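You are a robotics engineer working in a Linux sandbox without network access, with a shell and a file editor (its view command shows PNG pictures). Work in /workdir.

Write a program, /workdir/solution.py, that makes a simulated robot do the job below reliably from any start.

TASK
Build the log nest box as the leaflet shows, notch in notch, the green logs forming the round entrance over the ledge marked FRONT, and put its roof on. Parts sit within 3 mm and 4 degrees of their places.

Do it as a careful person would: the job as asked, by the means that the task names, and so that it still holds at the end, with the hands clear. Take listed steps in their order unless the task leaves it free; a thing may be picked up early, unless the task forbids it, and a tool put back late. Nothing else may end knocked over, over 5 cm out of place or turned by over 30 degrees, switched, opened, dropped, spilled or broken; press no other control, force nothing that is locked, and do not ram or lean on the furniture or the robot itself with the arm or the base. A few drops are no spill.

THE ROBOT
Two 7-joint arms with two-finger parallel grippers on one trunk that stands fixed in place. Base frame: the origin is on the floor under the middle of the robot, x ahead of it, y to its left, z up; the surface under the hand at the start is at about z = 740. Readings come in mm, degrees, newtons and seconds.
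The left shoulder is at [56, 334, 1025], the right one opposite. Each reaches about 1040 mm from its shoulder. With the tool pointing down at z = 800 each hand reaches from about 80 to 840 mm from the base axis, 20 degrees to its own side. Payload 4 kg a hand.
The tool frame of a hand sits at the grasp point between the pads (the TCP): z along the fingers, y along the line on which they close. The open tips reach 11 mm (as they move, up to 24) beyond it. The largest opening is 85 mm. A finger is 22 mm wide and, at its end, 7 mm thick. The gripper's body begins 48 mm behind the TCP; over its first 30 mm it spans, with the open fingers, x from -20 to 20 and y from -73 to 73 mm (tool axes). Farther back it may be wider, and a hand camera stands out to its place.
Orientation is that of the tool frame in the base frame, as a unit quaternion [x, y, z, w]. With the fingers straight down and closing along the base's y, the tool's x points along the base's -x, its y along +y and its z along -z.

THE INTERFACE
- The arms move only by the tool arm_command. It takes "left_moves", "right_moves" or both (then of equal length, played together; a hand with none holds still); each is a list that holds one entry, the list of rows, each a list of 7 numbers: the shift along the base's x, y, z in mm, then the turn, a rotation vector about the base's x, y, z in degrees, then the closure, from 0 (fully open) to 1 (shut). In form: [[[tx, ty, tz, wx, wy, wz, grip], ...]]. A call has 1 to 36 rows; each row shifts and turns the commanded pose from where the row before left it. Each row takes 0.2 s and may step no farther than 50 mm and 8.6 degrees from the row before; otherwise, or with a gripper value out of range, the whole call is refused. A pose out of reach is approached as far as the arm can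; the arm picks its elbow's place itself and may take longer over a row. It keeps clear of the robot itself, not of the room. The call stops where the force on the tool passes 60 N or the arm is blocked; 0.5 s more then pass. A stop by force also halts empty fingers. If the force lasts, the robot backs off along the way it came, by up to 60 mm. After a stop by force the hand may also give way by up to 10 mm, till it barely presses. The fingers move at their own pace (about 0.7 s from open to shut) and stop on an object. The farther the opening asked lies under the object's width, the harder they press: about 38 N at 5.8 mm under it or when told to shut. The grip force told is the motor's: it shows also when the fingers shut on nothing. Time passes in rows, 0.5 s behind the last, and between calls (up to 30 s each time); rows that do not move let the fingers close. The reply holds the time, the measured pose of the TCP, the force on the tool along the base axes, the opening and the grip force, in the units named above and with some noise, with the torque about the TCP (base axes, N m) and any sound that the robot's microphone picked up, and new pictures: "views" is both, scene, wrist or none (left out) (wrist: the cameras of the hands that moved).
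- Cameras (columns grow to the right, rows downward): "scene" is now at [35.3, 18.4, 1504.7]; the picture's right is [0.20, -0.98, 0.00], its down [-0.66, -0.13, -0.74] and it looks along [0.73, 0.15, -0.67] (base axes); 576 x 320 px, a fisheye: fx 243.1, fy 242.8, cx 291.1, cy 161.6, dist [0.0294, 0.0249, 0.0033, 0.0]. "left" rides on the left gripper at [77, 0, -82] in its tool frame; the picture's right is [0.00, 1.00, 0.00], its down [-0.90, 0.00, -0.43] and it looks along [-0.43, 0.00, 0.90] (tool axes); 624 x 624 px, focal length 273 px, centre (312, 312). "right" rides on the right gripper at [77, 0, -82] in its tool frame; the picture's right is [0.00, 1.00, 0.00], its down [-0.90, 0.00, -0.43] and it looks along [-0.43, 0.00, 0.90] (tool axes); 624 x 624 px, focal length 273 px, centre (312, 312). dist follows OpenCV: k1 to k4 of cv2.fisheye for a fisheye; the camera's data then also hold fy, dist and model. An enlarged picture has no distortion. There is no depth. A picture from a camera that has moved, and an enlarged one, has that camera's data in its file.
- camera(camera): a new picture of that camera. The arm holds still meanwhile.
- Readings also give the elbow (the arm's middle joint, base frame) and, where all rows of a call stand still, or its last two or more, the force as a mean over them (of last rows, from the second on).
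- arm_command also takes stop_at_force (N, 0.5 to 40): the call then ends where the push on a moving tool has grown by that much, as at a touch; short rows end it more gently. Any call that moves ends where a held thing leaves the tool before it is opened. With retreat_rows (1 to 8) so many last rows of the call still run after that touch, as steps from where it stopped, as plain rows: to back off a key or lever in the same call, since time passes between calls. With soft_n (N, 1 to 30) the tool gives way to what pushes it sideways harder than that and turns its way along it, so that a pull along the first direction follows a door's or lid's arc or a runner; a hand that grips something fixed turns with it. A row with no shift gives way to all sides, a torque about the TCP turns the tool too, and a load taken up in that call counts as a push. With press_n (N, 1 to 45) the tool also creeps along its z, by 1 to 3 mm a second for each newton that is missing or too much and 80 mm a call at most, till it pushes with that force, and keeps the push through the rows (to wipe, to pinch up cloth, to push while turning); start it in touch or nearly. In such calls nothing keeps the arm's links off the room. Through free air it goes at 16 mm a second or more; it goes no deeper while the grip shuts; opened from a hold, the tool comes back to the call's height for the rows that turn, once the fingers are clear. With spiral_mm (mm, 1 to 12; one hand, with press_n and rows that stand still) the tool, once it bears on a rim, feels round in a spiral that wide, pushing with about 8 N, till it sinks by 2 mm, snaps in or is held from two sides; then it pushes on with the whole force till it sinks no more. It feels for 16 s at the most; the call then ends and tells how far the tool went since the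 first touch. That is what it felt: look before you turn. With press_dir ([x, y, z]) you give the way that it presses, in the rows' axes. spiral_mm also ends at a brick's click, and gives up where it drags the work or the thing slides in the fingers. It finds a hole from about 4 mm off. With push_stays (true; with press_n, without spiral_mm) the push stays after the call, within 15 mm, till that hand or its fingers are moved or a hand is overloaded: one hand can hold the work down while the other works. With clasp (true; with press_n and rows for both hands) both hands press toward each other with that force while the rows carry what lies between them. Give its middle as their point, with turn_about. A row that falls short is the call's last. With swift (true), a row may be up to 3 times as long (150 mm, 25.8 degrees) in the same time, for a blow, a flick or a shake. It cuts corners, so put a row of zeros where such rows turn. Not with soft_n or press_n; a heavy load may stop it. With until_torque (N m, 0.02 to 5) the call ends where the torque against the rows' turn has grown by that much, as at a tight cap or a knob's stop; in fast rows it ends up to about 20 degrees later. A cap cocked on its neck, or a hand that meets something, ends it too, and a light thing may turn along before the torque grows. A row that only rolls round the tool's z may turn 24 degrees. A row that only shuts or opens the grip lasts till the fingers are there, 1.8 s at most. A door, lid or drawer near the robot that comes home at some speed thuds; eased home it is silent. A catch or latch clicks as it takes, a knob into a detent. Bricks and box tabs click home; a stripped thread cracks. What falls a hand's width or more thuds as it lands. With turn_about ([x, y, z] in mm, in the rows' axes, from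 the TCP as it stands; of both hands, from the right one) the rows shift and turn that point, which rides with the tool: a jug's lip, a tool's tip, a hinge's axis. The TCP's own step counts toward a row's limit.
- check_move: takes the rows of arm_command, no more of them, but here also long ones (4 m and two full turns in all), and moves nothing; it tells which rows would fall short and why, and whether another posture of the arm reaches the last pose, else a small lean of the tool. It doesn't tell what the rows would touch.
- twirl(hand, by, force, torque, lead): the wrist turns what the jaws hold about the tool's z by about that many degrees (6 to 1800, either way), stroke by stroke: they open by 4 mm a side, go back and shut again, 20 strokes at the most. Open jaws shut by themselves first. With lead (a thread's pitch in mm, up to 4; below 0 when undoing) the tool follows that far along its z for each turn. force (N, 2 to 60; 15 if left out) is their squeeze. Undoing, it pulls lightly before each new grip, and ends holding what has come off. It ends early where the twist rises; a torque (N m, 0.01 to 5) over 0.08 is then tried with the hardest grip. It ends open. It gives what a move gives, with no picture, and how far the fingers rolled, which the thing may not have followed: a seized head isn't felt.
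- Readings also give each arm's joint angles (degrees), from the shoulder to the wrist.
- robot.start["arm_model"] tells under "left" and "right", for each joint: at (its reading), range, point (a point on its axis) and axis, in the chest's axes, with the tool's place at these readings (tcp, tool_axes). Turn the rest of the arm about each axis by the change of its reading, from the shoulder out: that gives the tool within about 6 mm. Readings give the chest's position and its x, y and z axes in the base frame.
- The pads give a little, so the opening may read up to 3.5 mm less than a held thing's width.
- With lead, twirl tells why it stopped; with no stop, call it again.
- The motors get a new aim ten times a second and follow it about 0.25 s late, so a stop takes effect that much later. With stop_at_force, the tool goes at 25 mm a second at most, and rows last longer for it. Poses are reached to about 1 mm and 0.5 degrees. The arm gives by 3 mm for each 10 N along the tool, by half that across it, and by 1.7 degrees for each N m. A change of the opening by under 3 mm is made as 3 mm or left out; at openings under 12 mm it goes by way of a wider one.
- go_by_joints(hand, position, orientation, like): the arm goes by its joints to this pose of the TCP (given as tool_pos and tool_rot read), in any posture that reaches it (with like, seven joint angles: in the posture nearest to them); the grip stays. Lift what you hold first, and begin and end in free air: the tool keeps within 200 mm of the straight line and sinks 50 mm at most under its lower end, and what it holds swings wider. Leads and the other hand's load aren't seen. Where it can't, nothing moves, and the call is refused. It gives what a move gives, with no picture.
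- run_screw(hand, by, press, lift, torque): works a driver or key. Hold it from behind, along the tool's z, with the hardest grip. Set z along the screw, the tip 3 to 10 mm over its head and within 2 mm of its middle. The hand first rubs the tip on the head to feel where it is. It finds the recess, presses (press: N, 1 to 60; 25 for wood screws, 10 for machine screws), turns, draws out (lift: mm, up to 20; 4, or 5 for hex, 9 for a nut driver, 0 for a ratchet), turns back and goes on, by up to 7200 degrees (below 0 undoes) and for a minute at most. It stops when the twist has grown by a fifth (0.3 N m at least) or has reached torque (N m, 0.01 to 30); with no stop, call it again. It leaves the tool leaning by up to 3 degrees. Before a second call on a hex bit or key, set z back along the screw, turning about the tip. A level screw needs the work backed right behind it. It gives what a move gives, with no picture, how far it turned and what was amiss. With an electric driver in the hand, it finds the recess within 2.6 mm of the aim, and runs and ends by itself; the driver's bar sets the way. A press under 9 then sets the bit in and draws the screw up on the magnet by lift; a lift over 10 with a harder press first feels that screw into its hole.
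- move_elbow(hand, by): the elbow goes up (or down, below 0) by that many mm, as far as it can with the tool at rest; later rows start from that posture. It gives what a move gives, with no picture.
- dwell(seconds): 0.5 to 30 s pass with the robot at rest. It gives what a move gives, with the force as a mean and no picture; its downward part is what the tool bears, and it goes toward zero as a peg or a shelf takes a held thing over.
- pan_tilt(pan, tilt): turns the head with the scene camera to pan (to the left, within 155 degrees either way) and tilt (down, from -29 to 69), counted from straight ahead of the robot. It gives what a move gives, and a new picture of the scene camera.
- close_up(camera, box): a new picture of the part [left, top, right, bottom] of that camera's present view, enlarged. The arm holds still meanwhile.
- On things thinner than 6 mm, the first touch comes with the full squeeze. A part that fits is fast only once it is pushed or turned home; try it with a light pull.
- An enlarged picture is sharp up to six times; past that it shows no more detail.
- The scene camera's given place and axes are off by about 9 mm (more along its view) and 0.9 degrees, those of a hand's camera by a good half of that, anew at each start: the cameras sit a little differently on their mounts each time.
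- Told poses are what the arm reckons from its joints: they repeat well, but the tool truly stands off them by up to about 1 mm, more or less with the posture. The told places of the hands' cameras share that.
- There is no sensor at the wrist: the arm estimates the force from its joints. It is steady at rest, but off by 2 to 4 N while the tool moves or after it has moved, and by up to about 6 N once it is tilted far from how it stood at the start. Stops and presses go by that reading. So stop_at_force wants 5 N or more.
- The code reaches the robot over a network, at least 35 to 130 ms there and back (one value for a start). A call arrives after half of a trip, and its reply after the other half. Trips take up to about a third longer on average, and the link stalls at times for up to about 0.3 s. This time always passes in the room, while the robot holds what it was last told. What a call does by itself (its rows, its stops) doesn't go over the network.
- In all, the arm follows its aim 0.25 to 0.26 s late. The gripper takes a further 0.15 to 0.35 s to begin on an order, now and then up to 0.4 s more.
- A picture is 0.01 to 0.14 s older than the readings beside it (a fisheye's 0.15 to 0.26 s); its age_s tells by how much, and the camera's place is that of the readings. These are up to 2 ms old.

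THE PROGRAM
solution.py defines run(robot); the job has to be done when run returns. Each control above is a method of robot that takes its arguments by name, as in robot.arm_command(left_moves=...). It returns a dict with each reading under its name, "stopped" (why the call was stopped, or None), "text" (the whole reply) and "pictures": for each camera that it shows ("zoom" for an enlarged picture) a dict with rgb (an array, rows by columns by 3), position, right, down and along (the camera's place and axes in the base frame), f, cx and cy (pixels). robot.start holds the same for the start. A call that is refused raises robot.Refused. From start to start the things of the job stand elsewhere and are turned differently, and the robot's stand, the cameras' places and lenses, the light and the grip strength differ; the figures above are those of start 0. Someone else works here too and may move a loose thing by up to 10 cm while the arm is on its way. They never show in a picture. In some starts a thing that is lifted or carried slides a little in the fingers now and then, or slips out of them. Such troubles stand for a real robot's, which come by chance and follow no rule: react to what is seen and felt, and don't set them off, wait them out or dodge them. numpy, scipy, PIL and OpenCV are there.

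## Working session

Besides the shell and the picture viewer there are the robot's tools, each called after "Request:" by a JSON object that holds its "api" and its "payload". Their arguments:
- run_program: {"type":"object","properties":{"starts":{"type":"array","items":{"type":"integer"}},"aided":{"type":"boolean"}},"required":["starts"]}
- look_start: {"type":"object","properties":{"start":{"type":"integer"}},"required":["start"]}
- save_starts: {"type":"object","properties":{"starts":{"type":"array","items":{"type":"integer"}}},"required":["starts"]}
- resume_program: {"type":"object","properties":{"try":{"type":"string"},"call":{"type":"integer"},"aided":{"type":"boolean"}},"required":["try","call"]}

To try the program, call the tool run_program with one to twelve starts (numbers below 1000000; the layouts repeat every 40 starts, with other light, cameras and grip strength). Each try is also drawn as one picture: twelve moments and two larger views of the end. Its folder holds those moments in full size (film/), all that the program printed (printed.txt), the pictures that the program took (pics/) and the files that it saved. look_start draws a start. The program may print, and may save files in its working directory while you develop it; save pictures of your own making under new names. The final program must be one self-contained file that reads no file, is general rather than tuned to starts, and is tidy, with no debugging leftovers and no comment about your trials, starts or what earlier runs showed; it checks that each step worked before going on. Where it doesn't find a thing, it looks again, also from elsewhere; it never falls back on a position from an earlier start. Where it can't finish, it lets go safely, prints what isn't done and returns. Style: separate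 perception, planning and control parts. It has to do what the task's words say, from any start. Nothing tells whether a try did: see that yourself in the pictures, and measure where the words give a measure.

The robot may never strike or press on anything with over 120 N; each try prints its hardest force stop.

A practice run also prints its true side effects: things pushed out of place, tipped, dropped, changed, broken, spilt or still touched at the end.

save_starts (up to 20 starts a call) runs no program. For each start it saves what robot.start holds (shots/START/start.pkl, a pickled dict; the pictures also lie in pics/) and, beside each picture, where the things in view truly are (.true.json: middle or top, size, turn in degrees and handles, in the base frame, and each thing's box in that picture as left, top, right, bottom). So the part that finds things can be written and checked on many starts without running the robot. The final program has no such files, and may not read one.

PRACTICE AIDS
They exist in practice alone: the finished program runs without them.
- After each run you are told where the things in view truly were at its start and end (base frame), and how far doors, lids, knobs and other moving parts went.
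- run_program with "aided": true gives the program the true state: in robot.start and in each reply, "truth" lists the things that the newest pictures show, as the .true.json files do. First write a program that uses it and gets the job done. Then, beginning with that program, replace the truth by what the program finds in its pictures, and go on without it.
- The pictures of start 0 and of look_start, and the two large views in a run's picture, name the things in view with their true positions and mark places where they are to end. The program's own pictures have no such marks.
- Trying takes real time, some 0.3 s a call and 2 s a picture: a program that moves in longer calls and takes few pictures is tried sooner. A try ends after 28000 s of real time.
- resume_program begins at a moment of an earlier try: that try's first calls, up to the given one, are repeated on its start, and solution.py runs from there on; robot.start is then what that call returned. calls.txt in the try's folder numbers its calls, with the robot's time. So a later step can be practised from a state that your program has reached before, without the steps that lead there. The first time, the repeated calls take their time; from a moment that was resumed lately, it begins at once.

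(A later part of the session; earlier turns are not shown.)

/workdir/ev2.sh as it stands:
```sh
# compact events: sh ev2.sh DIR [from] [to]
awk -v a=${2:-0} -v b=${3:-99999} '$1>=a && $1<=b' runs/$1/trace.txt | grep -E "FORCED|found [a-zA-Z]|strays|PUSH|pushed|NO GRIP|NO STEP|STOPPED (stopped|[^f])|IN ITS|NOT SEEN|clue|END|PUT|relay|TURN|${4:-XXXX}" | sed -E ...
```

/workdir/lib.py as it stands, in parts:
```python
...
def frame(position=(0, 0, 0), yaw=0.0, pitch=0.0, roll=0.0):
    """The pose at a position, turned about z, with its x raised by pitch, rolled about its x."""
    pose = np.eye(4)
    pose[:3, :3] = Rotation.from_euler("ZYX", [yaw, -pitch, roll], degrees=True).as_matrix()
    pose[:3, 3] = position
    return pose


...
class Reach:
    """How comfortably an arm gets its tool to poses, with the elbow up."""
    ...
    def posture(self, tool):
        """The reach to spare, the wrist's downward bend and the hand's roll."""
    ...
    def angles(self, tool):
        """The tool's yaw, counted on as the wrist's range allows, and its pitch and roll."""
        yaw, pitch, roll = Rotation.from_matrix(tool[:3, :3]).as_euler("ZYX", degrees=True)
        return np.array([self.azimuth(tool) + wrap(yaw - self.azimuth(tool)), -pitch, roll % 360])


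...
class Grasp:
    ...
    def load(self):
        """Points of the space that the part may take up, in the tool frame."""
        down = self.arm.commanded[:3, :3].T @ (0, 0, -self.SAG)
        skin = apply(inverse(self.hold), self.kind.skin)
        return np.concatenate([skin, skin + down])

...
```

```bash
cd /workdir; head -150 runs/021_start80/trace.txt | sed -E 's/ +/ /g' | cut -c1-170
```

```text
12 left [ 0.2 7.6 -1.9 0.2 0. 0.4] [665.4 99.8 739.8] 0.05
23 right [ 0.1 -2.2 0.3 0.1 0.6 -0.1] [664. 100.2 741. ] -0.03
23 start missing []
23 step 2, back wall log wall left [719.2 228.7 756. ] [ 11.1 20. 180. ] [-4.8 -0. 17.3] 36.0 
25 look 0.77 [0.2 0.1 0. ]
26 look 0.77 [-0. 0. 0.1]
28 grip 20.0 [ 0.4 0.3 -0.8 -0.2 0.1 -0.1] [0. 0.9 0.1]
28 look 0.68 [-0.5 -0.2 -0.5]
30 slide [ 0. -0.5 0. ] 0.58
31 set False [ 0.5 0.2 -0.9 0.3 -0.1 -0.1] [-1.9 -0.9 1.4]
33 check [-0.2 -0.2 0.6 -1. -0.5 -0.4] 0.67
33 step 2, front wall log wall right [528.7 247.3 756. ] [ 4.1 20. 180. ] [-4.8 0. 17.3] 36.0 
35 look 0.68 [-1. 0.4 0.1]
36 look 0.75 [-0.1 -0.1 0.1]
38 grip 20.0 [ 0.6 0.2 -0.6 0.2 0.2 0. ] [ 0.8 -0.5 -1.2]
38 look 0.81 [-0. 1.9 -0.1]
40 slide [ 0. -0.5 0. ] 0.76
41 set True [ 0.2 -0.1 7.3 0.1 0.2 0. ] [ 0.6 -0.9 0.2]
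42 slide [0. 0. 0.] 0.78
42 borne [ 0.8 -0.3 7.5 0. -0.2 -0. ] [-3.5 -3.5 13.6]
44 set True [ 0.9 -0.6 7.8 -0.2 -0.1 -0.1] [ 0.4 -0.6 0.1]
45 slide [0. 0. 0.] 0.78
45 borne [ 0.9 -0.8 7.7 -0.3 -0.2 -0.1] [-2.3 -3.7 13.6]
47 set True [-0.6 -0.6 7.4 -0.1 -0.3 -0.1] [ 0.4 0.4 -0.2]
48 slide [0. 0. 0.] 0.8
48 borne [-0.6 -0.9 7.2 -0.2 -0.4 0.2] [-3.2 -3.6 14.3]
50 set True [-0. 0.2 7.5 0.2 -0.3 0.2] [ 1.1 0. -0.3]
51 slide [0. 0. 0.] 0.77
51 borne [ 0.4 -0.1 7.4 -0. -0.2 0.2] [-1.1 -1.6 12.7]
53 set False [ 0. 0.3 -0.4 0.1 -0.1 0. ] [0.9 0.1 1.3]
55 check [-0.9 -0.5 0.1 -0.4 -0.4 0.1] 0.69
55 step 3, left wall log wall left [716.8 310. 756. ] [ 3.2 10. 180. ] [-2.4 0. 16.5] 36.0 
57 look 0.74 [-0.1 0.2 -0.1]
58 look 0.72 [-0.4 -0.1 0.1]
60 grip 20.0 [ 0.1 -0.6 -0.2 -0.2 0.2 -0.1] [-1.4 0. 1. ]
60 look 0.74 [-0.3 0.2 0. ]
62 slide [0. 0. 0.] 0.79
63 set False [ 0.6 0.3 0. -0.1 -0.1 -0.1] [-2.3 1. 2.1]
65 check [ 0.9 0.4 -0.2 3.8 -0.7 -0.2] 0.76
65 step 3, right wall log wall left [532.2 305.9 756. ] [ -1.4 -0. 180. ] [-0. 0. 15.] 36.0 
66 look 0.73 [-1.5 0.4 0.1]
67 look 0.75 [ 0.1 -0.2 0.1]
69 grip 20.0 [ 0.2 -0.1 -0.7 0.3 -0.3 0.2] [-2.6 1. 0. ]
69 look 0.75 [-0.2 0.3 -0.3]
71 slide [0. 0. 0.] 0.8
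72 set False [-23.6 48.3 41.5 -0. -0.1 0.2] [-2. -0.5 -1.7]
73 slide [ 0. -0.5 -0.5] 0.75
73 borne [-23.1 48.1 15. 0.1 0.3 0.3] [-3. 1.1 13.2]
75 set False [-21.8 44.8 25.2 -0. 0.4 0.2] [-2. -0.6 -0.7]
76 slide [ 0. -0.2 -0.2] 0.76
76 borne [-21.5 44.5 15.4 -0. 0.1 0.2] [-4.3 1.3 13.5]
78 set False [-20.5 47.9 26. -0.5 0. 0.6] [-1.4 -0.6 -0.8]
79 slide [ 0. -0.5 0. ] 0.69
79 borne [-20.1 47.4 15.1 -0.5 -0.2 0.6] [-3. 0.6 13.2]
81 set False [-22.1 46.1 25.9 -0.5 -0.2 0.6] [-1.5 0.4 -0.4]
82 slide [ 0. 0. -0.2] 0.71
82 borne [-22.2 45.9 15.7 -0.3 0. 0.6] [-3.6 1.5 13.5]
84 set False [-16.7 46.3 25.8 -0.5 0. 0.6] [-1.4 -1. -0.3]
85 slide [ 0.2 -0.5 0. ] 0.7
85 borne [-16. 46.4 14.9 -0.2 -0.5 1. ] [-5. -0.3 13.4]
87 set False [-22.3 46.6 25.8 -0.5 -0.5 1. ] [-1.5 -0.7 -0.6]
88 slide [ 0.2 -0.8 0. ] 0.7
88 borne [-21.7 45.6 14.7 -0.5 -0.5 1. ] [-2.1 0.7 13.1]
90 set False [-13.1 46.2 25.3 -0.7 -0.5 1.2] [-2.4 -0.9 -0.2]
91 slide [ 0.2 -0.2 0. ] 0.7
91 borne [-12.8 46.2 14.9 -0.5 -0.6 1.3] [-3.2 0.8 12.9]
92 PUT BACK
93 slide [ 0.2 -1. 0. ] 0.72
94 set False [ 0.4 -0.3 -1.1 0. -0.2 -0. ] [-1.5 -0.3 -0.1]
111 check [ 0.1 -1.5 -0.3 -1.8 0.1 0.1] 0.81
111 check [ 1.5 -0.5 -0.3 -0.2 0.3 -0. ] 0.84
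111 found missing []
111 step 3, right wall log wall left [530.7 306.4 756. ] [ -1.5 -0. 180. ] [-0. 0. 15.] 36.0 
112 look 0.75 [ 0.3 -0.5 -0. ]
113 look 0.69 [-0.3 -0.1 0. ]
115 grip 20.0 [ 0.2 -0.1 -0. 0.1 0.1 -0.3] [-1.9 -0.8 0. ]
115 look 0.73 [-0.1 0.2 0.1]
117 slide [0. 0. 0.] 0.78
118 set False [-22.7 49. 42.4 -0.1 -0.1 -0.2] [-0.5 0.8 0.1]
119 slide [0. 0. 0.] 0.78
119 borne [-22.2 48.7 15.7 -0. -0.1 -0.2] [-4. 2. 14.5]
121 set False [-20.7 45.8 27. -0.1 -0.1 0.3] [-1.3 0.6 -2.1]
122 slide [0. 0. 0.] 0.81
122 borne [-20.7 45.6 15.8 -0.1 -0.1 0.3] [-3.5 2. 13.3]
124 set False [-20.3 48.7 26.6 -0.6 -0.2 0.4] [-1.1 0.3 -1.1]
125 slide [0. 0. 0.] 0.77
125 borne [-19.8 48.3 15.7 -0.5 -0.2 0.4] [-5.3 2.1 13.2]
127 set False [-21.5 47. 27.2 -0.6 -0.2 0.9] [-1.4 -0.7 -0.3]
128 slide [0. 0. 0.] 0.82
128 borne [-21.3 46.2 15.9 -0.6 -0.2 0.9] [-3.6 -0.1 13.1]
130 set False [-16.1 46.8 26.1 -0.6 -0.2 0.9] [-1.4 -0.2 -1.3]
131 slide [0. 0. 0.] 0.82
131 borne [-16. 46.1 15.6 -0.6 -0.3 0.9] [-3.2 0.2 13.4]
133 set False [-21.7 46.8 25.9 -0.6 -0.2 0.9] [-1.6 0.2 -1.7]
134 slide [0. 0. 0.] 0.81
134 borne [-21.4 46.2 15.4 -0.5 -0.3 0.9] [-3.7 0.6 13.2]
136 set False [-12.7 46.5 25.8 -0.6 -0.2 1.3] [-1.1 -0.4 -0.7]
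137 slide [0. 0. 0.] 0.81
137 borne [-12.5 46.1 15.6 -0.3 -0.2 1.3] [-4.3 1.6 12.9]
138 PUT BACK
139 slide [0. 0. 0.] 0.9
140 set False [ 0.5 0.5 -0.1 0.1 -0.1 -0.3] [-1.2 0.2 1.5]
157 check [-0.2 -1.5 -0.7 -1.9 -0.2 0. ] 0.81
157 check [ 1.6 -0.5 -0.5 -0.2 0.3 0. ] 0.84
157 found missing []
157 step 3, right wall log wall left [530.5 305.9 756. ] [ -1.3 0. 180. ] [ 0. 0. 15.] 36.0 
158 look 0.68 [ 0.7 0.1 -0.5]
159 look 0.6 [-0.1 -0. 0.2]
161 grip 20.0 [ 0.2 0.5 0.2 -0. -0.2 -0.2] [-2. 0.2 0.1]
161 look 0.74 [-0.3 -0.2 -0.2]
163 slide [0. 0. 0.] 0.83
164 set False [-22.7 49.2 41.9 -0. -0.1 0.1] [-0.5 -0.6 -0.8]
165 slide [0. 0. 0.] 0.79
165 borne [-22.5 48.7 15.8 0. -0. -0. ] [-4.3 0.8 13.2]
167 set False [-20.8 45.6 27. -0.1 -0.1 0.4] [-1.2 0.3 -0.9]
168 slide [0. 0. 0.] 0.8
168 borne [-20.3 45. 15.5 -0.1 -0.1 0.4] [-4.5 0.7 14.9]
170 set False [-19.5 45.9 25.8 -0.8 -0.6 0.4] [-1.4 -0.2 1.1]
171 slide [0.2 0. 0. ] 0.75
171 borne [-19.4 45.8 15.4 -0.7 -0.5 0.4] [-3.6 2.3 13.4]
173 set False [-21.1 44.6 26.3 -0.8 -0.5 0.4] [ 0. -0.8 0.2]
174 slide [ 0.2 -0.2 0. ] 0.77
174 borne [-20.5 44.3 15.3 -0.7 -0.6 0.4] [-5.1 1.3 13. ]
176 set False [-15.7 44.5 26.1 -0.8 -0.6 0.4] [-2.1 -0.2 -0.9]
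177 slide [ 0.2 -0.2 0. ] 0.76
177 borne [-15. 44.1 15. -0.7 -0.6 0.4] [-2.9 0.9 13.8]
179 set False [-21. 44.5 26.3 -0.8 -0.6 1. ] [-2.2 -1. -0.3]
180 slide [ 0.2 -0.2 0. ] 0.77
180 borne [-21.5 44.1 15.1 -0.8 -0.6 1. ] [-2.9 -0.2 12.7]
182 set False [-11.9 44.6 25.3 -0.8 -0.6 1. ] [-1.3 0.7 -0.3]
183 slide [0.2 0. 0. ] 0.77
183 borne [-11.9 44.4 15.2 -0.7 -0.6 1. ] [-3.7 1.2 13.2]
184 PUT BACK
185 slide [ 0.2 -0.8 0. ] 0.82
186 set False [ 0.4 -0. -0.8 -0.3 -0.3 -0.2] [-0.9 0.3 -0.8]
203 check [-0.2 -1.5 -0.5 -1.9 -0. 0.1] 0.83
203 check [ 1.5 -0.5 -0.5 -0.1 0.1 -0. ] 0.86
203 found missing []
203 step 3, right wall log wall left [530.9 305.8 756. ] [ -1.8 0. 180. ] [ 0. 0. 15.] 36.0 
204 look 0.7 [ 0.6 -0.8 0.1]
205 look 0.78 [ 0.1 -0. 0.1]
207 grip 20.0 [-0. 0. 0.3 -0.1 0.1 -0.1] [-0.8 -0.8 1.1]
207 look 0.72 [-0.4 0.3 -0.2]
209 slide [0. 0. 0.] 0.81
210 set False [-24.2 49.3 42.3 0. 0.2 -0. ] [-0.8 -0.1 -1.1]
211 slide [0. 0. 0.2] 0.78
211 borne [-23.5 49. 15.8 -0. -0.1 -0. ] [-5.5 2.3 14.1]
213 set False [-21.8 45.7 26.6 -0.3 -0.7 -0. ] [-0.8 -0.5 -0.6]
214 slide [0. 0. 0.] 0.81
214 borne [-21.3 45.8 15.7 -0.2 -0.3 0.1] [-3.5 0.9 13.6]
```

```bash
cd /workdir; for s in 83 85 87 89 90 92 94; do d=runs/021_start$s; echo "== $d $(cat $d/printed.txt | tail -2)"; sh ev2.sh $(basename $d) 0 99999 "DROPPED|start missing" 130; done
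```

```text
== runs/021_start83 
23 start missing []
174 relay gable right [587.2 -395.1 756 ] [11.7 10 180 ] [-2.4 0 35.5] 36.0 [565.7 -358.8 756 ]
211 END 370 MB 48 s cpu
== runs/021_start85 
23 start missing []
117 NO GRIP
134 found up [602 -185 756] [0 0] -14 r0.75 missing []
198 relay wall right [576.5 -374.1 756 ] [1 -0 180] [73 0 15] 36.0 [595.4 -260.7 756 ]
244 END 368 MB 58 s cpu
== runs/021_start87 
23 start missing []
177 relay wall right [585.2 -411.2 756 ] [0.3 0 180 ] [27 0 15] 36.0 [595.5 -250.3 756 ]
225 END 367 MB 53 s cpu
== runs/021_start89 
23 start missing []
127 found up [559 -133 756] [-0 0] 3 r0.75 missing []
220 END 368 MB 51 s cpu
== runs/021_start90 
23 start missing []
50 found wall [741 143 756] [0 0] -2 r0.76 missing []
73 STOPPED  6 (left hand): the held thing left the tool
73 DROPPED at [757.1 96.9 820.1]
89 found wall [762 98 756] [-0 0] 3 r0.65 missing []
123 STOPPED  6 (left hand): the held thing left the tool
123 DROPPED at [705.1 268.1 815.5]
139 found wall [707 270 756] [-0 0] 0 r0.83 missing []
262 END 367 MB 65 s cpu
== runs/021_start92 
23 start missing []
57 STOPPED  7 (left hand): the held thing left the tool
57 DROPPED at [687.4 87.7 854.1]
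73 found wall [702 150 756] [-0 0] 2 r0.83 missing []
188 STOPPED  8 (left hand): the held thing left the tool
188 DROPPED at [689.6 212 882.9]
204 found wall [700 270 756] [-0 -0] 10 r0.83 missing []
252 END 366 MB 57 s cpu
== runs/021_start94 
23 start missing []
38 STOPPED  6 (left hand): the held thing left the tool
38 DROPPED at [724 134.6 818.8]
54 found WALLFLAT [722 121 750] [0 -0] -7 r0.91 missing []
54 TURN WALLFLAT left [721.9 120.8 750 ] [-7.1 20 180 ] [69.6 0 18.9] 48.0 [693.9 180 828 ]
125 STOPPED  12 (left hand): the held thing left the tool
125 DROPPED at [667.3 90.5 878.1]
141 found WALLFLAT [676 179 750] [0 0] -1 r0.80 missing []
141 TURN WALLFLAT left [675.6 179.1 750 ] [-0.8 10 180 ] [-32.3 0 18 ] 48.0 [593.9 225 828 ]
162 STOPPED  6 (right hand): the held thing left the tool
162 DROPPED at [485 149.5 819 ]
179 found WALLFLAT [510 135 750] [-0 -0] 61 r0.88 missing []
179 TURN WALLFLAT right [509.7 135.2 750 ] [60.7 0 180 ] [30 -0 16.5] 48.0 [593.9 225 828 ]
226 found wall [494 -286 756] [-0 0] 4 r0.77 missing []
299 STOPPED  7 (left hand): the held thing left the tool
299 DROPPED at [593.8 191.4 887.5]
315 found wall [588 248 756] [-0 -0] 9 r0.76 missing []
356 PUT BACK
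375 strays wall [667 59 890] [1 -3] -180 r1167.79; down [608 1 873] [-16 0] -90 r653.73
375 relay wall left [667.1 59 889.6] [0.2 6.8 179 ] [2.4 0 16.5] 36.0 [694.2 240.6 756 ]
400 found wall [694 241 756] [0 -0] 0 r0.82 missing []
400 relay down left [607.8 0.6 872.9] [-84.1 18.9 162.7] [-28.8 0 17.3] 36.0 [513.6 -209.1 756 ]
425 found down [513 -209 756] [0 0] -60 r0.76 missing []
482 END 407 MB 135 s cpu
```

```bash
cd /workdir; cat > t52.py <<'E'
import sys,pickle,numpy as np,lib as S
np.set_printoptions(suppress=True,precision=0,linewidth=220)
L=pickle.load(open(f'runs/{sys.argv[1]}/log.pkl','rb'))
R={h:S.Reach(L[0][2],h) for h in ('left','right')}
for i in range(int(sys.argv[2]),int(sys.argv[3])+1):
    n,kw,r=L[i]
    for h in ('left','right'):
        if h+'_moves' in kw:
            rows=np.array(kw[h+'_moves'][0]);p0=np.array(L[i-1][2][h+'_tool_pos'])
            T=S.frame(r[h+'_tool_pos']);T[:3,:3]=S.Rotation.from_quat(r[h+'_tool_rot']).as_matrix()
            print(i,h,len(rows),'sum',rows[:,:6].sum(0),'went',np.array(r[h+'_tool_pos'])-p0,'at',T[:3,3],R[h].angles(T),'post',np.array(R[h].posture(T)),'j',np.array(r[h+'_joint angles']),'elb',np.array(r[h+'_elbow']),r['stopped'])
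print([k for k in L[5][2]]); print(L[0][2]['arm_model']['left']['range'])
E
python3 t52.py 021_start80 23 76; cat runs/021_start80/calls.txt | sed -n 68,74p
```

```text
23 right 7 sum [ 46. -54.   0.  15.   0.  20.] went [ 45. -53.   0.] at [689. -51. 890.] [100.  45. 180.] post [61. 74. 95.] j [-12.  74. -62.  46.  14.  71.  82.] elb [ 453. -419. 1145.] None
24 right 22 sum [-241. -368.  140.  -30.   25. -100.] went [-240. -369.  140.] at [ 449. -420. 1030.] [ -0.   0. 180.] post [227.  73.  13.] j [-35.  16. -28.  93.   8.  73.   5.] elb [ 149. -399. 1430.] None
25 left 13 sum [ 265. -192. -160.    2.  -20.   11.] went [ 265. -192. -160.] at [715. 227. 870.] [ 11.  20. 180.] post [154.  40.  23.] j [159. -67. 103.  78.  84.  75. -67.] elb [ 425.  458. 1192.] None
26 left 4 sum [ -0.   0. -62.  -0.  -0.   0.] went [  0.   0. -62.] at [715. 227. 808.] [ 11.  20. 180.] post [166.  32.  24.] j [159. -73. 105.  81.  90.  71. -72.] elb [ 437.  463. 1156.] None
27 left 10 sum [ -0.   0. -35.   0.   0.  -0.] went [ -0.   0. -34.] at [715. 228. 774.] [ 11.  20. 180.] post [170.  28.  24.] j [159. -75. 107.  82.  92.  69. -74.] elb [ 443.  464. 1137.] None
28 left 1 sum [0. 0. 0. 0. 0. 0.] went [0. 0. 0.] at [715. 228. 774.] [ 11.  20. 180.] post [170.  28.  24.] j [159. -75. 107.  82.  92.  69. -74.] elb [ 443.  464. 1137.] None
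29 left 6 sum [ 0.  0. 46.  0.  0. -0.] went [ 0.  1. 46.] at [715. 228. 820.] [ 11.  20. 180.] post [165.  34.  24.] j [158. -72. 105.  81.  88.  72. -71.] elb [ 434.  464. 1163.] None
30 left 16 sum [   8. -124.   13.    0.   -0. -101.] went [   8. -123.   12.] at [723. 105. 832.] [-90.  20. 180.] post [ 54.  69. -80.] j [170. -83.  88.  46.  71.  85.  54.] elb [ 472.  394. 1082.] None
31 left 12 sum [ -0.  -0. -43.  -0.   0.   0.] went [  0.  -1. -42.] at [723. 104. 790.] [-90.  20. 180.] post [ 60.  64. -80.] j [169. -86.  89.  49.  72.  81.  54.] elb [ 474.  401. 1057.] None
32 left 1 sum [0. 0. 0. 0. 0. 0.] went [-0.  1. -1.] at [723. 104. 790.] [-90.  20. 180.] post [ 60.  64. -80.] j [168. -87.  89.  49.  72.  81.  54.] elb [ 474.  402. 1056.] None
33 left 6 sum [ 0.  0. 50.  0.  0. -0.] went [-1. -0. 50.] at [723. 104. 840.] [-90.  20. 180.] post [ 55.  69. -80.] j [169. -82.  88.  47.  70.  85.  54.] elb [ 471.  396. 1086.] None
34 left 18 sum [-273.  316.  190.   13.   13.   90.] went [-273.  316.  191.] at [ 450.  420. 1031.] [ -0.  -0. 180.] post [225.  73. -13.] j [115. -48.  79.  95.  47.  95. -35.] elb [ 199.  607. 1310.] None
35 right 22 sum [  73.  668. -160.    1.  -20.    4.] went [  74.  668. -160.] at [523. 248. 870.] [  4.  20. 180.] post [ 47.  65. -54.] j [ 52.  62. -20.  41.  37.  70. -66.] elb [ 294.  -41. 1222.] None
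36 right 4 sum [ -0.  -1. -63.   0.  -0.  -0.] went [ -0.  -1. -64.] at [522. 248. 807.] [  4.  20. 180.] post [ 57.  58. -54.] j [ 51.  66. -20.  46.  39.  63. -70.] elb [ 304.  -34. 1198.] None
37 right 10 sum [ -1.   0. -34.   0.  -0.   0.] went [ -0.  -0. -33.] at [522. 248. 774.] [  4.  20. 180.] post [ 63.  53. -54.] j [ 52.  68. -19.  48.  40.  59. -72.] elb [ 307.  -30. 1186.] None
38 right 1 sum [0. 0. 0. 0. 0. 0.] went [-0.  0.  0.] at [522. 248. 774.] [  4.  20. 180.] post [ 63.  53. -54.] j [ 52.  68. -19.  48.  40.  59. -72.] elb [ 307.  -30. 1186.] None
39 right 6 sum [ 0.  0. 46. -0.  0. -0.] went [ 0.  0. 46.] at [522. 248. 820.] [  4.  20. 180.] post [ 59.  58. -54.] j [ 51.  65. -20.  46.  38.  63. -70.] elb [ 301.  -37. 1207.] None
40 right 14 sum [  86. -152.   13.   -0.   -0.   86.] went [  86. -153.   13.] at [608.  95. 833.] [ 90.  20. 180.] post [93. 54. 60.] j [ 10.  68. -58.  57.  41.  61.  38.] elb [ 445. -273. 1185.] None
41 right 12 sum [ -0.   0. -43.  -0.  -0.  -0.] went [ -0.   1. -34.] at [608.  96. 798.] [ 90.  20. 180.] post [96. 51. 60.] j [ 10.  70. -56.  59.  42.  58.  37.] elb [ 450. -268. 1170.] stopped in row 12 (right hand): the force on the tool changed by as much as was asked; the commanded pose now lies on the row's line, as far along as the tool got
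42 right 8 sum [0. 0. 0. 0. 0. 0.] went [ 0.  0. -0.] at [608.  97. 798.] [ 90.  20. 180.] post [97. 50. 60.] j [ 10.  71. -56.  59.  42.  57.  37.] elb [ 450. -269. 1170.] None
43 right 4 sum [ 0.  0. 20.  0.  0.  0.] went [-0. -1.  9.] at [608.  95. 807.] [ 90.  20. 180.] post [97. 51. 60.] j [ 10.  70. -56.  59.  41.  58.  38.] elb [ 448. -270. 1176.] None
44 right 7 sum [ -2.   1. -18.  -0.  -0.   0.] went [-1.  1. -9.] at [607.  97. 798.] [ 90.  20. 180.] post [99. 50. 60.] j [ 10.  70. -56.  60.  42.  57.  37.] elb [ 449. -268. 1173.] stopped in row 7 (right hand): the force on the tool changed by as much as was asked; the commanded pose now lies on the row's line, as far along as the tool got
45 right 8 sum [0. 0. 0. 0. 0. 0.] went [ 0.  0. -0.] at [607.  97. 798.] [ 90.  20. 180.] post [100.  50.  60.] j [ 10.  70. -55.  60.  42.  56.  37.] elb [ 449. -269. 1174.] None
46 right 4 sum [ 0.  0. 20.  0.  0.  0.] went [-1.  0.  8.] at [606.  97. 807.] [ 90.  20. 180.] post [98. 51. 59.] j [ 10.  69. -55.  59.  41.  58.  37.] elb [ 446. -267. 1179.] None
47 right 7 sum [  3.  -1. -18.   0.   0.   0.] went [ 4. -2. -9.] at [610.  95. 798.] [ 90.  20. 180.] post [97. 50. 60.] j [ 10.  70. -55.  59.  41.  57.  38.] elb [ 449. -269. 1173.] stopped in row 7 (right hand): the force on the tool changed by as much as was asked; the commanded pose now lies on the row's line, as far along as the tool got
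48 right 8 sum [0. 0. 0. 0. 0. 0.] went [ 0.  0. -0.] at [610.  95. 798.] [ 90.  20. 180.] post [97. 50. 60.] j [ 10.  70. -55.  59.  41.  57.  39.] elb [ 449. -269. 1173.] None
49 right 4 sum [ 0.  0. 20.  0. -0.  0.] went [-0.  1.  9.] at [610.  96. 806.] [ 90.  20. 180.] post [94. 52. 60.] j [ 10.  70. -55.  58.  40.  58.  39.] elb [ 448. -268. 1177.] None
50 right 7 sum [ -2.   2. -17.  -0.  -0.  -0.] went [-2.  2. -8.] at [608.  98. 798.] [ 90.  20. 180.] post [96. 51. 60.] j [ 11.  70. -54.  59.  40.  57.  39.] elb [ 448. -265. 1174.] stopped in row 7 (right hand): the force on the tool changed by as much as was asked; the commanded pose now lies on the row's line, as far along as the tool got
51 right 8 sum [0. 0. 0. 0. 0. 0.] went [ 0.  0. -0.] at [608.  99. 798.] [ 90.  20. 180.] post [96. 50. 60.] j [ 11.  70. -54.  59.  40.  56.  39.] elb [ 448. -264. 1175.] None
52 right 4 sum [ 0.  0. 20.  0.  0.  0.] went [-0. -1. 10.] at [608.  98. 807.] [ 90.  20. 180.] post [95. 52. 60.] j [ 11.  69. -54.  58.  39.  58.  38.] elb [ 445. -263. 1181.] None
53 right 8 sum [  0.  -4. -18.   0.   0.  -0.] went [ -0.  -4. -17.] at [608.  93. 790.] [ 90.  20. 180.] post [100.  49.  60.] j [ 10.  70. -53.  60.  39.  56.  39.] elb [ 449. -267. 1173.] None
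54 right 1 sum [0. 0. 0. 0. 0. 0.] went [-0.  0. -1.] at [608.  93. 789.] [ 90.  20. 180.] post [99. 50. 60.] j [ 10.  70. -53.  60.  39.  56.  39.] elb [ 449. -267. 1173.] None
55 right 6 sum [ 0.  0. 50. -0.  0.  0.] went [ 0. -0. 50.] at [608.  93. 839.] [ 90.  20. 180.] post [93. 55. 60.] j [ 10.  66. -55.  58.  37.  60.  39.] elb [ 439. -268. 1198.] None
56 right 19 sum [-159. -513.  191.  -13.   13.  -90.] went [-160. -513.  192.] at [ 448. -420. 1030.] [ -0.  -0. 180.] post [226.  73.  13.] j [-44.  18. -40.  93.  12.  74.   1.] elb [ 146. -422. 1426.] None
57 left 12 sum [ 265. -110. -161.    0.  -10.    3.] went [ 265. -110. -162.] at [715. 310. 869.] [  3.  10. 180.] post [114.  56.   5.] j [153. -68. 105.  67.  70.  79. -40.] elb [ 411.  494. 1190.] None
58 left 4 sum [ -0.  -0. -62.  -0.  -0.   0.] went [ -0.  -0. -62.] at [715. 310. 807.] [  3.  10. 180.] post [128.  48.   6.] j [152. -72. 108.  71.  74.  73. -44.] elb [ 419.  503. 1160.] None
59 left 10 sum [ -1.   0. -35.   0.   0.  -0.] went [ -1.   1. -34.] at [714. 310. 773.] [  3.  10. 180.] post [133.  43.   5.] j [152. -75. 109.  72.  76.  70. -45.] elb [ 424.  506. 1142.] None
60 left 1 sum [0. 0. 0. 0. 0. 0.] went [0. 0. 0.] at [714. 310. 773.] [  3.  10. 180.] post [133.  43.   5.] j [152. -75. 109.  72.  76.  70. -45.] elb [ 424.  506. 1142.] None
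61 left 6 sum [ 0.  0. 46. -0.  0. -0.] went [-0. -0. 46.] at [713. 310. 819.] [  3.  10. 180.] post [128.  49.   5.] j [152. -71. 107.  71.  73.  73. -43.] elb [ 416.  503. 1167.] None
62 left 7 sum [ -51. -152.   28.    0.    0.   -3.] went [ -50. -152.   28.] at [663. 158. 848.] [ -0.  10. 180.] post [144.  50.  17.] j [165. -67. 107.  75.  72.  76. -57.] elb [ 435.  413. 1197.] None
63 left 12 sum [ -0.   0. -44.  -0.  -0.   0.] went [  0.   1. -42.] at [664. 158. 806.] [  0.  10. 180.] post [153.  44.  17.] j [165. -70. 109.  78.  75.  72. -59.] elb [ 443.  418. 1175.] None
64 left 1 sum [0. 0. 0. 0. 0. 0.] went [ 0.  0. -2.] at [664. 159. 804.] [  0.  10. 180.] post [154.  44.  17.] j [165. -70. 109.  78.  75.  71. -59.] elb [ 444.  418. 1174.] None
65 left 6 sum [ 0.  0. 50. -0.  0.  0.] went [-1. -0. 50.] at [663. 158. 854.] [  0.  10. 180.] post [145.  50.  17.] j [165. -66. 106.  76.  71.  76. -57.] elb [ 433.  416. 1200.] None
66 left 8 sum [-131.  148.   14.    0.   10.   -1.] went [-131.  148.   14.] at [532. 307. 868.] [ -1.   0. 180.] post [240.  50.   1.] j [140. -61.  98.  98.  62.  79. -52.] elb [ 348.  557. 1232.] None
67 left 4 sum [ -0.  -0. -62.   0.   0.   0.] went [ -0.  -1. -63.] at [532. 306. 805.] [ -1.  -0. 180.] post [253.  42.   2.] j [141. -66. 104. 101.  68.  73. -55.] elb [ 367.  559. 1199.] None
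68 left 10 sum [ -1.   0. -34.   0.  -0.   0.] went [ -1.   1. -34.] at [531. 306. 771.] [ -1.  -0. 180.] post [259.  37.   1.] j [142. -70. 106. 102.  72.  71. -57.] elb [ 377.  562. 1177.] None
69 left 1 sum [0. 0. 0. 0. 0. 0.] went [-0.  0.  1.] at [531. 306. 772.] [ -1.  -0. 180.] post [258.  37.   2.] j [142. -69. 106. 102.  72.  71. -57.] elb [ 378.  560. 1179.] None
70 left 6 sum [-0.  0. 46. -0.  0. -0.] went [-0.  0. 46.] at [531. 306. 817.] [ -1.  -0. 180.] post [251.  43.   2.] j [141. -65. 102. 101.  67.  75. -55.] elb [ 364.  558. 1206.] None
71 left 11 sum [ 135. -265.   29.   -0.   -0.    1.] went [ 110. -217.   28.] at [640.  90. 846.] [ -0.   0. 180.] post [94. 67. 22.] j [175. -77.  92.  61.  78.  94. -56.] elb [ 468.  352. 1124.] None
72 left 24 sum [ 25. -48. -43.  -0.   0.   0.] went [2. 0. 0.] at [642.  90. 846.] [  0.   0. 180.] post [93. 68. 23.] j [175. -78.  90.  60.  79.  96. -57.] elb [ 470.  351. 1119.] None
73 left 8 sum [0. 0. 0. 0. 0. 0.] went [  0.  -0. -26.] at [642.  90. 820.] [  0.   0. 180.] post [97. 64. 23.] j [175. -80.  92.  62.  80.  93. -57.] elb [ 473.  353. 1105.] None
74 left 4 sum [ 0.  0. 20. -0. -0.  0.] went [-1.  0. 10.] at [642.  90. 830.] [  0.   0. 180.] post [96. 66. 23.] j [175. -79.  92.  62.  80.  94. -57.] elb [ 471.  353. 1112.] None
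75 left 20 sum [ 24. -47. -27.   0.  -0.  -0.] went [ 2. -2. -0.] at [644.  88. 830.] [  0.   0. 180.] post [93. 66. 23.] j [176. -79.  92.  61.  80.  94. -57.] elb [ 471.  350. 1112.] None
76 left 8 sum [0. 0. 0. 0. 0. 0.] went [  0.  -0. -10.] at [644.  88. 820.] [  0.   0. 180.] post [95. 65. 23.] j [176. -80.  92.  61.  80.  93. -57.] elb [ 473.  350. 1106.] None
['stopped', 'time_s', 'left_tool_pos', 'left_tool_rot', 'left_ft_force', 'left_moment', 'left_gripper_width', 'left_finger_force', 'left_joint angles', 'left_elbow', 'right_tool_pos', 'right_tool_rot', 'right_ft_force', 'right_moment', 'right_gripper_width', 'right_finger_force', 'right_joint angles', 'right_elbow', "left joints allow a turn about the tool's z of", 'chest position', 'chest axes', 'head pan, tilt', 'truth', 'pictures']
[[-175.0, 175.0], [-126.0, 126.0], [-175.0, 175.0], [2.0, 145.0], [-175.0, 175.0], [-117.0, 117.0], [-175.0, 175.0]]
68 201.7 s arm_command
69 203.1 s arm_command
70 204.9 s arm_command
71 207.8 s arm_command
72 209.0 s arm_command
73 211.2 s arm_command
74 212.7 s arm_command
```

```bash
cd /workdir; python3 t52.py 021_start80 1 14 | cut -c1-200; cat > t53.py <<'E'
import sys,glob,pickle,numpy as np,lib as S
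np.set_printoptions(suppress=True,precision=0,linewidth=220)
for d in sorted(glob.glob('runs/01[256]_*')+glob.glob('runs/02*_*')):
    try: L=pickle.load(open(d+'/log.pkl','rb'))
    except Exception: continue
    s=d[5:]
    for h in ('left','right'):
        J=np.array([e[2][h+'_joint angles'] for e in L]);E=np.array([e[2][h+'_elbow'] for e in L])
        rng=np.array(L[0][2]['arm_model'][h]['range'])
        m=np.minimum(J-rng[:,0],rng[:,1]-J)
        short=[]
        for i in range(1,len(L)):
            n,kw,r=L[i]
            if h+'_moves' in kw and not r['stopped'] and 'press_n' not in kw:
                g=np.array(kw[h+'_moves'][0])[:,:3].sum(0)-(np.array(r[h+'_tool_pos'])-L[i-1][2][h+'_tool_pos'])
                if np.linalg.norm(g)>14: short.append(i)
        s+=f" | {h[0]} j0 {J[0][:3]} j2min {J[:,1].min():.0f} neg {np.mean(J[:,1]<0):.2f} marg {m.min():.0f}(j{np.unravel_index(m.argmin(),m.shape)[1]+1}) elbz {E[:,2].min():.0f} short {short[:3]}"
    print(s)
E
python3 t53.py
```

```text
1 left 27 sum [-19. 146. -48.  -0.   0. 180.] went [-21. 146. -47.] at [ 449.  420. 1031.] [ -0.  -0. 180.] post [226.  73. -13.] j [123. -20. 124.  95.  17.  74.  -2.] elb [ 146.  436. 1423.] None
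2 right 27 sum [ -74. -278.   26.   -0.    0. -180.] went [ -75. -278.   25.] at [ 449. -420. 1029.] [  0.   0. 180.] post [227.  73.  13.] j [-12.  14.   2.  94.  -1.  73.  14.] elb [ 156. -356. 1434
3 left 5 sum [ 78.  40. -30.   0. -15.   0.] went [ 78.  40. -30.] at [ 527.  460. 1001.] [ -0.  15. 180.] post [243.  52. -19.] j [120. -23. 126.  99.  20.  54.   1.] elb [ 154.  461. 1414.] None
4 left 8 sum [170. -60.   0.  -0.  -0.   0.] went [170. -60.  -0.] at [ 697.  400. 1000.] [  0.  15. 180.] post [110.  64.  -7.] j [150. -42. 136.  66.  31.  68. -10.] elb [ 311.  457. 1338.] None
5 left 8 sum [   0. -210.    0.   -0.   -0.   -0.] went [   0. -211.    0.] at [ 697.  189. 1001.] [  0.  15. 180.] post [98. 66. 15.] j [172. -44. 135.  62.  38.  72. -33.] elb [ 351.  353. 1328.] No
6 left 8 sum [-170.   70.    0.   -0.   -0.   -0.] went [-171.   71.    0.] at [ 526.  260. 1001.] [ -0.  15. 180.] post [258.  50.  10.] j [147. -20. 126. 102.  26.  53. -30.] elb [ 187.  394. 1421.]
7 left 8 sum [   1. -210.    0.   -0.    0.    0.] went [   1. -211.    0.] at [ 527.   49. 1001.] [ -0.  15. 180.] post [184.  58.  36.] j [176. -41. 110.  85.  52.  75. -70.] elb [ 330.  337. 1348.]
8 left 23 sum [ 160.   65. -111.   11.    4. -140.] went [131.  56. -91.] at [658. 105. 910.] [-113.    3.  180.] post [ 67.  78. -94.] j [176. -70.  97.  51.  67.  96.  66.] elb [ 453.  348. 1175.] N
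9 left 13 sum [-15. 151. -20. -41.   5.  33.] went [-16. 152. -19.] at [642. 257. 891.] [-80.  45. 180.] post [166.  57. -95.] j [131. -88.  80.  81.  55.  69.  51.] elb [ 344.  639. 1049.] None
10 left 16 sum [ -76. -156.   -0.   12.    9.   80.] went [ -76. -156.    0.] at [567. 101. 891.] [  0.  30. 180.] post [296.  16.  33.] j [172. -44. 120. 110.  84.  53. -97.] elb [ 345.  355. 1333.] 
11 left 12 sum [  24. -137.   -1.    7.  -12.   60.] went [  5. -27.  -1.] at [571.  74. 890.] [ 12.  33. 180.] post [266.  23.  52.] j [ 175.  -68.   94.  104.  100.   92. -110.] elb [ 446.  350. 119
12 left 19 sum [103.   5.  -0. -24.  17.  88.] went [2. 3. 0.] at [574.  77. 891.] [ 14.  32. 179.] post [261.  24.  53.] j [ 175.  -68.   94.  103.   99.   93. -111.] elb [ 446.  350. 1192.] None
13 left 13 sum [-124.  343.  139.   -3.   32.  -14.] went [-124.  343.  139.] at [ 450.  420. 1030.] [ -0.   0. 180.] post [227.  72. -13.] j [117. -54.  73.  95.  52. 101. -41.] elb [ 221.  626. 1277
14 right 5 sum [ 77. -40. -29.  -0. -15.  -0.] went [ 78. -40. -29.] at [ 527. -460. 1001.] [ -0.  15. 180.] post [242.  52.  18.] j [-17.  17.   2.  97.  -6.  52.  22.] elb [ 174. -371. 1428.] None
['stopped', 'time_s', 'left_tool_pos', 'left_tool_rot', 'left_ft_force', 'left_moment', 'left_gripper_width', 'left_finger_force', 'left_joint angles', 'left_elbow', 'right_tool_pos', 'right_tool_rot'
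[[-175.0, 175.0], [-126.0, 126.0], [-175.0, 175.0], [2.0, 145.0], [-175.0, 175.0], [-117.0, 117.0], [-175.0, 175.0]]
012_start0 | l j0 [-48.  25.  -0.] j2min 14 neg 0.00 marg 14(j6) elbz 1108 short [] | r j0 [  2.  21. -37.] j2min 14 neg 0.00 marg 27(j4) elbz 1129 short []
012_start43 | l j0 [-28.  41. -73.] j2min 13 neg 0.00 marg 14(j4) elbz 1046 short [] | r j0 [-17.  32. -55.] j2min 14 neg 0.00 marg 13(j6) elbz 1041 short []
012_start45 | l j0 [  6.  35. -32.] j2min 14 neg 0.00 marg 26(j6) elbz 1167 short [] | r j0 [-39.  37. -81.] j2min 17 neg 0.00 marg 13(j6) elbz 1039 short []
012_start48 | l j0 [ -1.  16. -33.] j2min 14 neg 0.00 marg 26(j6) elbz 1097 short [] | r j0 [-14.  33. -51.] j2min 14 neg 0.00 marg 15(j6) elbz 1085 short []
012_start50 | l j0 [-10.  28. -38.] j2min 13 neg 0.00 marg 13(j6) elbz 1131 short [] | r j0 [-25.  31. -57.] j2min 15 neg 0.00 marg 18(j6) elbz 1117 short []
012_start51 | l j0 [  2.  15. -29.] j2min 13 neg 0.00 marg 21(j6) elbz 1084 short [] | r j0 [ -4.  33. -41.] j2min 14 neg 0.00 marg 18(j7) elbz 1094 short []
012_start53 | l j0 [ -7.  20. -25.] j2min 14 neg 0.00 marg 14(j7) elbz 1107 short [] | r j0 [-13.  33. -50.] j2min 14 neg 0.00 marg 25(j4) elbz 1029 short []
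012_start54 | l j0 [ 14.  22. -24.] j2min 14 neg 0.00 marg 21(j4) elbz 1139 short [] | r j0 [-45.  38. -87.] j2min 18 neg 0.00 marg 24(j6) elbz 1074 short []
012_start55 | l j0 [-53.   5.  -3.] j2min 5 neg 0.00 marg 26(j6) elbz 1137 short [] | r j0 [  7.  23. -35.] j2min 14 neg 0.00 marg 32(j4) elbz 1144 short []
012_start56 | l j0 [23. 33. 48.] j2min 14 neg 0.00 marg 21(j7) elbz 1099 short [] | r j0 [  9.  24. -33.] j2min 14 neg 0.00 marg 24(j4) elbz 1148 short []
012_start57 | l j0 [ 13.  22. -25.] j2min 14 neg 0.00 marg 29(j6) elbz 1095 short [] | r j0 [-37.  38. -80.] j2min 18 neg 0.00 marg 15(j4) elbz 1056 short []
015_start0 | l j0 [-48.  25.  -0.] j2min 14 neg 0.00 marg 20(j4) elbz 1154 short [] | r j0 [  2.  21. -37.] j2min 14 neg 0.00 marg 23(j4) elbz 1144 short []
015_start41 | l j0 [ -7.  26. -38.] j2min 14 neg 0.00 marg 24(j6) elbz 1082 short [] | r j0 [ -4.  32. -41.] j2min 14 neg 0.00 marg 7(j6) elbz 1067 short []
015_start43 | l j0 [-28.  41. -73.] j2min 14 neg 0.00 marg 14(j6) elbz 1049 short [] | r j0 [-17.  32. -55.] j2min 14 neg 0.00 marg 25(j2) elbz 948 short []
015_start45 | l j0 [  6.  35. -32.] j2min 14 neg 0.00 marg 27(j6) elbz 1179 short [] | r j0 [-39.  37. -81.] j2min 17 neg 0.00 marg 24(j4) elbz 957 short []
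015_start50 | l j0 [-10.  28. -38.] j2min 14 neg 0.00 marg 21(j6) elbz 987 short [] | r j0 [-25.  31. -57.] j2min 15 neg 0.00 marg 15(j6) elbz 1102 short []
015_start54 | l j0 [ 14.  22. -24.] j2min 14 neg 0.00 marg 22(j6) elbz 1140 short [] | r j0 [-45.  38. -87.] j2min 18 neg 0.00 marg 16(j4) elbz 1077 short []
015_start56 | l j0 [23. 33. 48.] j2min 14 neg 0.00 marg 21(j7) elbz 1098 short [] | r j0 [  9.  24. -33.] j2min 14 neg 0.00 marg 26(j6) elbz 1149 short []
015_start57 | l j0 [ 13.  22. -25.] j2min 13 neg 0.00 marg 20(j4) elbz 1120 short [] | r j0 [-37.  38. -80.] j2min 17 neg 0.00 marg 18(j6) elbz 1065 short []
016_start42 | l j0 [-45.   5.   1.] j2min 5 neg 0.00 marg 24(j4) elbz 1031 short [] | r j0 [-12.  30. -49.] j2min 14 neg 0.00 marg 19(j6) elbz 1035 short [315, 318, 322]
016_start44 | l j0 [-29.  27. -59.] j2min 14 neg 0.00 marg 12(j6) elbz 990 short [250] | r j0 [-20.  31. -56.] j2min 14 neg 0.00 marg 33(j7) elbz 1124 short []
016_start46 | l j0 [  9.  18. -26.] j2min 14 neg 0.00 marg 19(j6) elbz 1075 short [] | r j0 [-25.  33. -64.] j2min 15 neg 0.00 marg 11(j6) elbz 1069 short []
016_start47 | l j0 [-19.  23.  21.] j2min 14 neg 0.00 marg 20(j6) elbz 967 short [] | r j0 [-32.  33. -58.] j2min 11 neg 0.00 marg 16(j6) elbz 1054 short []
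016_start49 | l j0 [  4.  34. -35.] j2min 13 neg 0.00 marg 18(j6) elbz 1122 short [] | r j0 [-37.  36. -79.] j2min 13 neg 0.00 marg 18(j6) elbz 1082 short []
016_start52 | l j0 [ -3.  33. -40.] j2min 14 neg 0.00 marg 20(j4) elbz 1129 short [] | r j0 [-38.  38. -81.] j2min 14 neg 0.00 marg 0(j4) elbz 1068 short []
016_start58 | l j0 [-32.   5.   9.] j2min 5 neg 0.00 marg 14(j6) elbz 1066 short [43] | r j0 [-20.  32. -56.] j2min 14 neg 0.00 marg 11(j6) elbz 1072 short []
016_start59 | l j0 [-12.  29. -42.] j2min 14 neg 0.00 marg 19(j4) elbz 1076 short [] | r j0 [-35.  33. -73.] j2min 13 neg 0.00 marg 16(j6) elbz 1086 short []
020_start81 | l j0 [-35.  28. -67.] j2min 14 neg 0.00 marg 26(j6) elbz 1154 short [] | r j0 [ -6.  33. -44.] j2min 14 neg 0.00 marg 26(j6) elbz 1108 short []
020_start82 | l j0 [-45.   5.   1.] j2min 5 neg 0.00 marg 22(j4) elbz 1071 short [] | r j0 [-28.  31. -68.] j2min 16 neg 0.00 marg 29(j6) elbz 1169 short []
020_start84 | l j0 [-17.  25. -42.] j2min 14 neg 0.00 marg 14(j6) elbz 1113 short [] | r j0 [  1.  21. -38.] j2min 14 neg 0.00 marg 26(j4) elbz 1151 short []
020_start86 | l j0 [ 11.  20. -26.] j2min 14 neg 0.00 marg 28(j6) elbz 1138 short [] | r j0 [-30.  34. -53.] j2min 14 neg 0.00 marg 18(j7) elbz 1092 short []
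020_start88 | l j0 [-16.  33. -52.] j2min 14 neg 0.00 marg 15(j6) elbz 1065 short [] | r j0 [-24.  29. -57.] j2min 14 neg 0.00 marg 19(j6) elbz 1084 short []
020_start91 | l j0 [-32.  38. -58.] j2min 14 neg 0.00 marg 22(j7) elbz 1126 short [] | r j0 [-11.  32. -49.] j2min 14 neg 0.00 marg 28(j4) elbz 1117 short []
020_start93 | l j0 [ -5.  21. -26.] j2min 14 neg 0.00 marg 16(j7) elbz 1123 short [] | r j0 [-18.  29. -53.] j2min 14 neg 0.00 marg 15(j6) elbz 1021 short []
020_start95 | l j0 [-38.  36. -69.] j2min 14 neg 0.00 marg 28(j6) elbz 1157 short [] | r j0 [ -2.  20. -41.] j2min 14 neg 0.00 marg 32(j4) elbz 1137 short []
021_start80 | l j0 [137. -44.  80.] j2min -94 neg 1.00 marg -1(j1) elbz 1000 short [8, 11, 12] | r j0 [ -0.  33. -38.] j2min 14 neg 0.00 marg 33(j7) elbz 1145 short []
021_start83 | l j0 [ -1.  32. -38.] j2min 13 neg 0.00 marg 29(j4) elbz 1091 short [] | r j0 [-13.  30. -49.] j2min 14 neg 0.00 marg 23(j4) elbz 944 short []
021_start85 | l j0 [  6.  33. -32.] j2min 14 neg 0.00 marg 32(j7) elbz 1178 short [] | r j0 [-36.  39. -67.] j2min 16 neg 0.00 marg 22(j4) elbz 944 short []
021_start87 | l j0 [ 20.  27. -22.] j2min 13 neg 0.00 marg 30(j4) elbz 1049 short [] | r j0 [25. 36. 53.] j2min 14 neg 0.00 marg 18(j4) elbz 1060 short []
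021_start89 | l j0 [ -6.  22. -29.] j2min 14 neg 0.00 marg 18(j7) elbz 1116 short [] | r j0 [-25.  33. -66.] j2min 15 neg 0.00 marg 17(j6) elbz 1105 short []
021_start90 | l j0 [ -7.  27. -39.] j2min 14 neg 0.00 marg 20(j6) elbz 986 short [] | r j0 [-34.  35. -62.] j2min 15 neg 0.00 marg 24(j6) elbz 1095 short []
021_start92 | l j0 [ -6.  32. -41.] j2min 14 neg 0.00 marg 17(j6) elbz 1136 short [] | r j0 [-33.  21. -73.] j2min 16 neg 0.00 marg 20(j4) elbz 1092 short []
021_start94 | l j0 [  7.  21. -31.] j2min 14 neg 0.00 marg 22(j6) elbz 1142 short [] | r j0 [-40.  35. -70.] j2min 16 neg 0.00 marg 15(j6) elbz 1082 short []
```

Request:
{"api": "save_starts", "payload": {"starts": [120,121,122,123,124,125,126,127,128,129,130,131,132,133,134,135,136,137,138,139]}}

```text
shots/120: start.pkl, pics/000_scene.true.json, pics/000_right.true.json, pics/000_left.true.json
shots/121: start.pkl, pics/000_scene.true.json, pics/000_right.true.json, pics/000_left.true.json
shots/122: start.pkl, pics/000_scene.true.json, pics/000_right.true.json, pics/000_left.true.json
shots/123: start.pkl, pics/000_scene.true.json, pics/000_right.true.json, pics/000_left.true.json
shots/124: start.pkl, pics/000_scene.true.json, pics/000_right.true.json, pics/000_left.true.json
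shots/125: start.pkl, pics/000_scene.true.json, pics/000_right.true.json, pics/000_left.true.json
shots/126: start.pkl, pics/000_scene.true.json, pics/000_right.true.json, pics/000_left.true.json
shots/127: start.pkl, pics/000_scene.true.json, pics/000_right.true.json, pics/000_left.true.json
shots/128: start.pkl, pics/000_scene.true.json, pics/000_right.true.json, pics/000_left.true.json
shots/129: start.pkl, pics/000_scene.true.json, pics/000_right.true.json, pics/000_left.true.json
shots/130: start.pkl, pics/000_scene.true.json, pics/000_right.true.json, pics/000_left.true.json
shots/131: start.pkl, pics/000_scene.true.json, pics/000_right.true.json, pics/000_left.true.json
shots/132: start.pkl, pics/000_scene.true.json, pics/000_right.true.json, pics/000_left.true.json
shots/133: start.pkl, pics/000_scene.true.json, pics/000_right.true.json, pics/000_left.true.json
shots/134: start.pkl, pics/000_scene.true.json, pics/000_right.true.json, pics/000_left.true.json
shots/135: start.pkl, pics/000_scene.true.json, pics/000_right.true.json, pics/000_left.true.json
shots/136: start.pkl, pics/000_scene.true.json, pics/000_right.true.json, pics/000_left.true.json
shots/137: start.pkl, pics/000_scene.true.json, pics/000_right.true.json, pics/000_left.true.json
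shots/138: start.pkl, pics/000_scene.true.json, pics/000_right.true.json, pics/000_left.true.json
shots/139: start.pkl, pics/000_scene.true.json, pics/000_right.true.json, pics/000_left.true.json
```

Request:
{"api": "save_starts", "payload": {"starts": [160,161,162,163,164,165,166,167,168,169,170,171,172,173,174,175,176,177,178,179]}}

```text
shots/160: start.pkl, pics/000_scene.true.json, pics/000_right.true.json, pics/000_left.true.json
shots/161: start.pkl, pics/000_scene.true.json, pics/000_right.true.json, pics/000_left.true.json
shots/162: start.pkl, pics/000_scene.true.json, pics/000_right.true.json, pics/000_left.true.json
shots/163: start.pkl, pics/000_scene.true.json, pics/000_right.true.json, pics/000_left.true.json
shots/164: start.pkl, pics/000_scene.true.json, pics/000_right.true.json, pics/000_left.true.json
shots/165: start.pkl, pics/000_scene.true.json, pics/000_right.true.json, pics/000_left.true.json
shots/166: start.pkl, pics/000_scene.true.json, pics/000_right.true.json, pics/000_left.true.json
shots/167: start.pkl, pics/000_scene.true.json, pics/000_right.true.json, pics/000_left.true.json
shots/168: start.pkl, pics/000_scene.true.json, pics/000_right.true.json, pics/000_left.true.json
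shots/169: start.pkl, pics/000_scene.true.json, pics/000_right.true.json, pics/000_left.true.json
shots/170: start.pkl, pics/000_scene.true.json, pics/000_right.true.json, pics/000_left.true.json
shots/171: start.pkl, pics/000_scene.true.json, pics/000_right.true.json, pics/000_left.true.json
shots/172: start.pkl, pics/000_scene.true.json, pics/000_right.true.json, pics/000_left.true.json
shots/173: start.pkl, pics/000_scene.true.json, pics/000_right.true.json, pics/000_left.true.json
shots/174: start.pkl, pics/000_scene.true.json, pics/000_right.true.json, pics/000_left.true.json
shots/175: start.pkl, pics/000_scene.true.json, pics/000_right.true.json, pics/000_left.true.json
shots/176: start.pkl, pics/000_scene.true.json, pics/000_right.true.json, pics/000_left.true.json
shots/177: start.pkl, pics/000_scene.true.json, pics/000_right.true.json, pics/000_left.true.json
shots/178: start.pkl, pics/000_scene.true.json, pics/000_right.true.json, pics/000_left.true.json
shots/179: start.pkl, pics/000_scene.true.json, pics/000_right.true.json, pics/000_left.true.json
```

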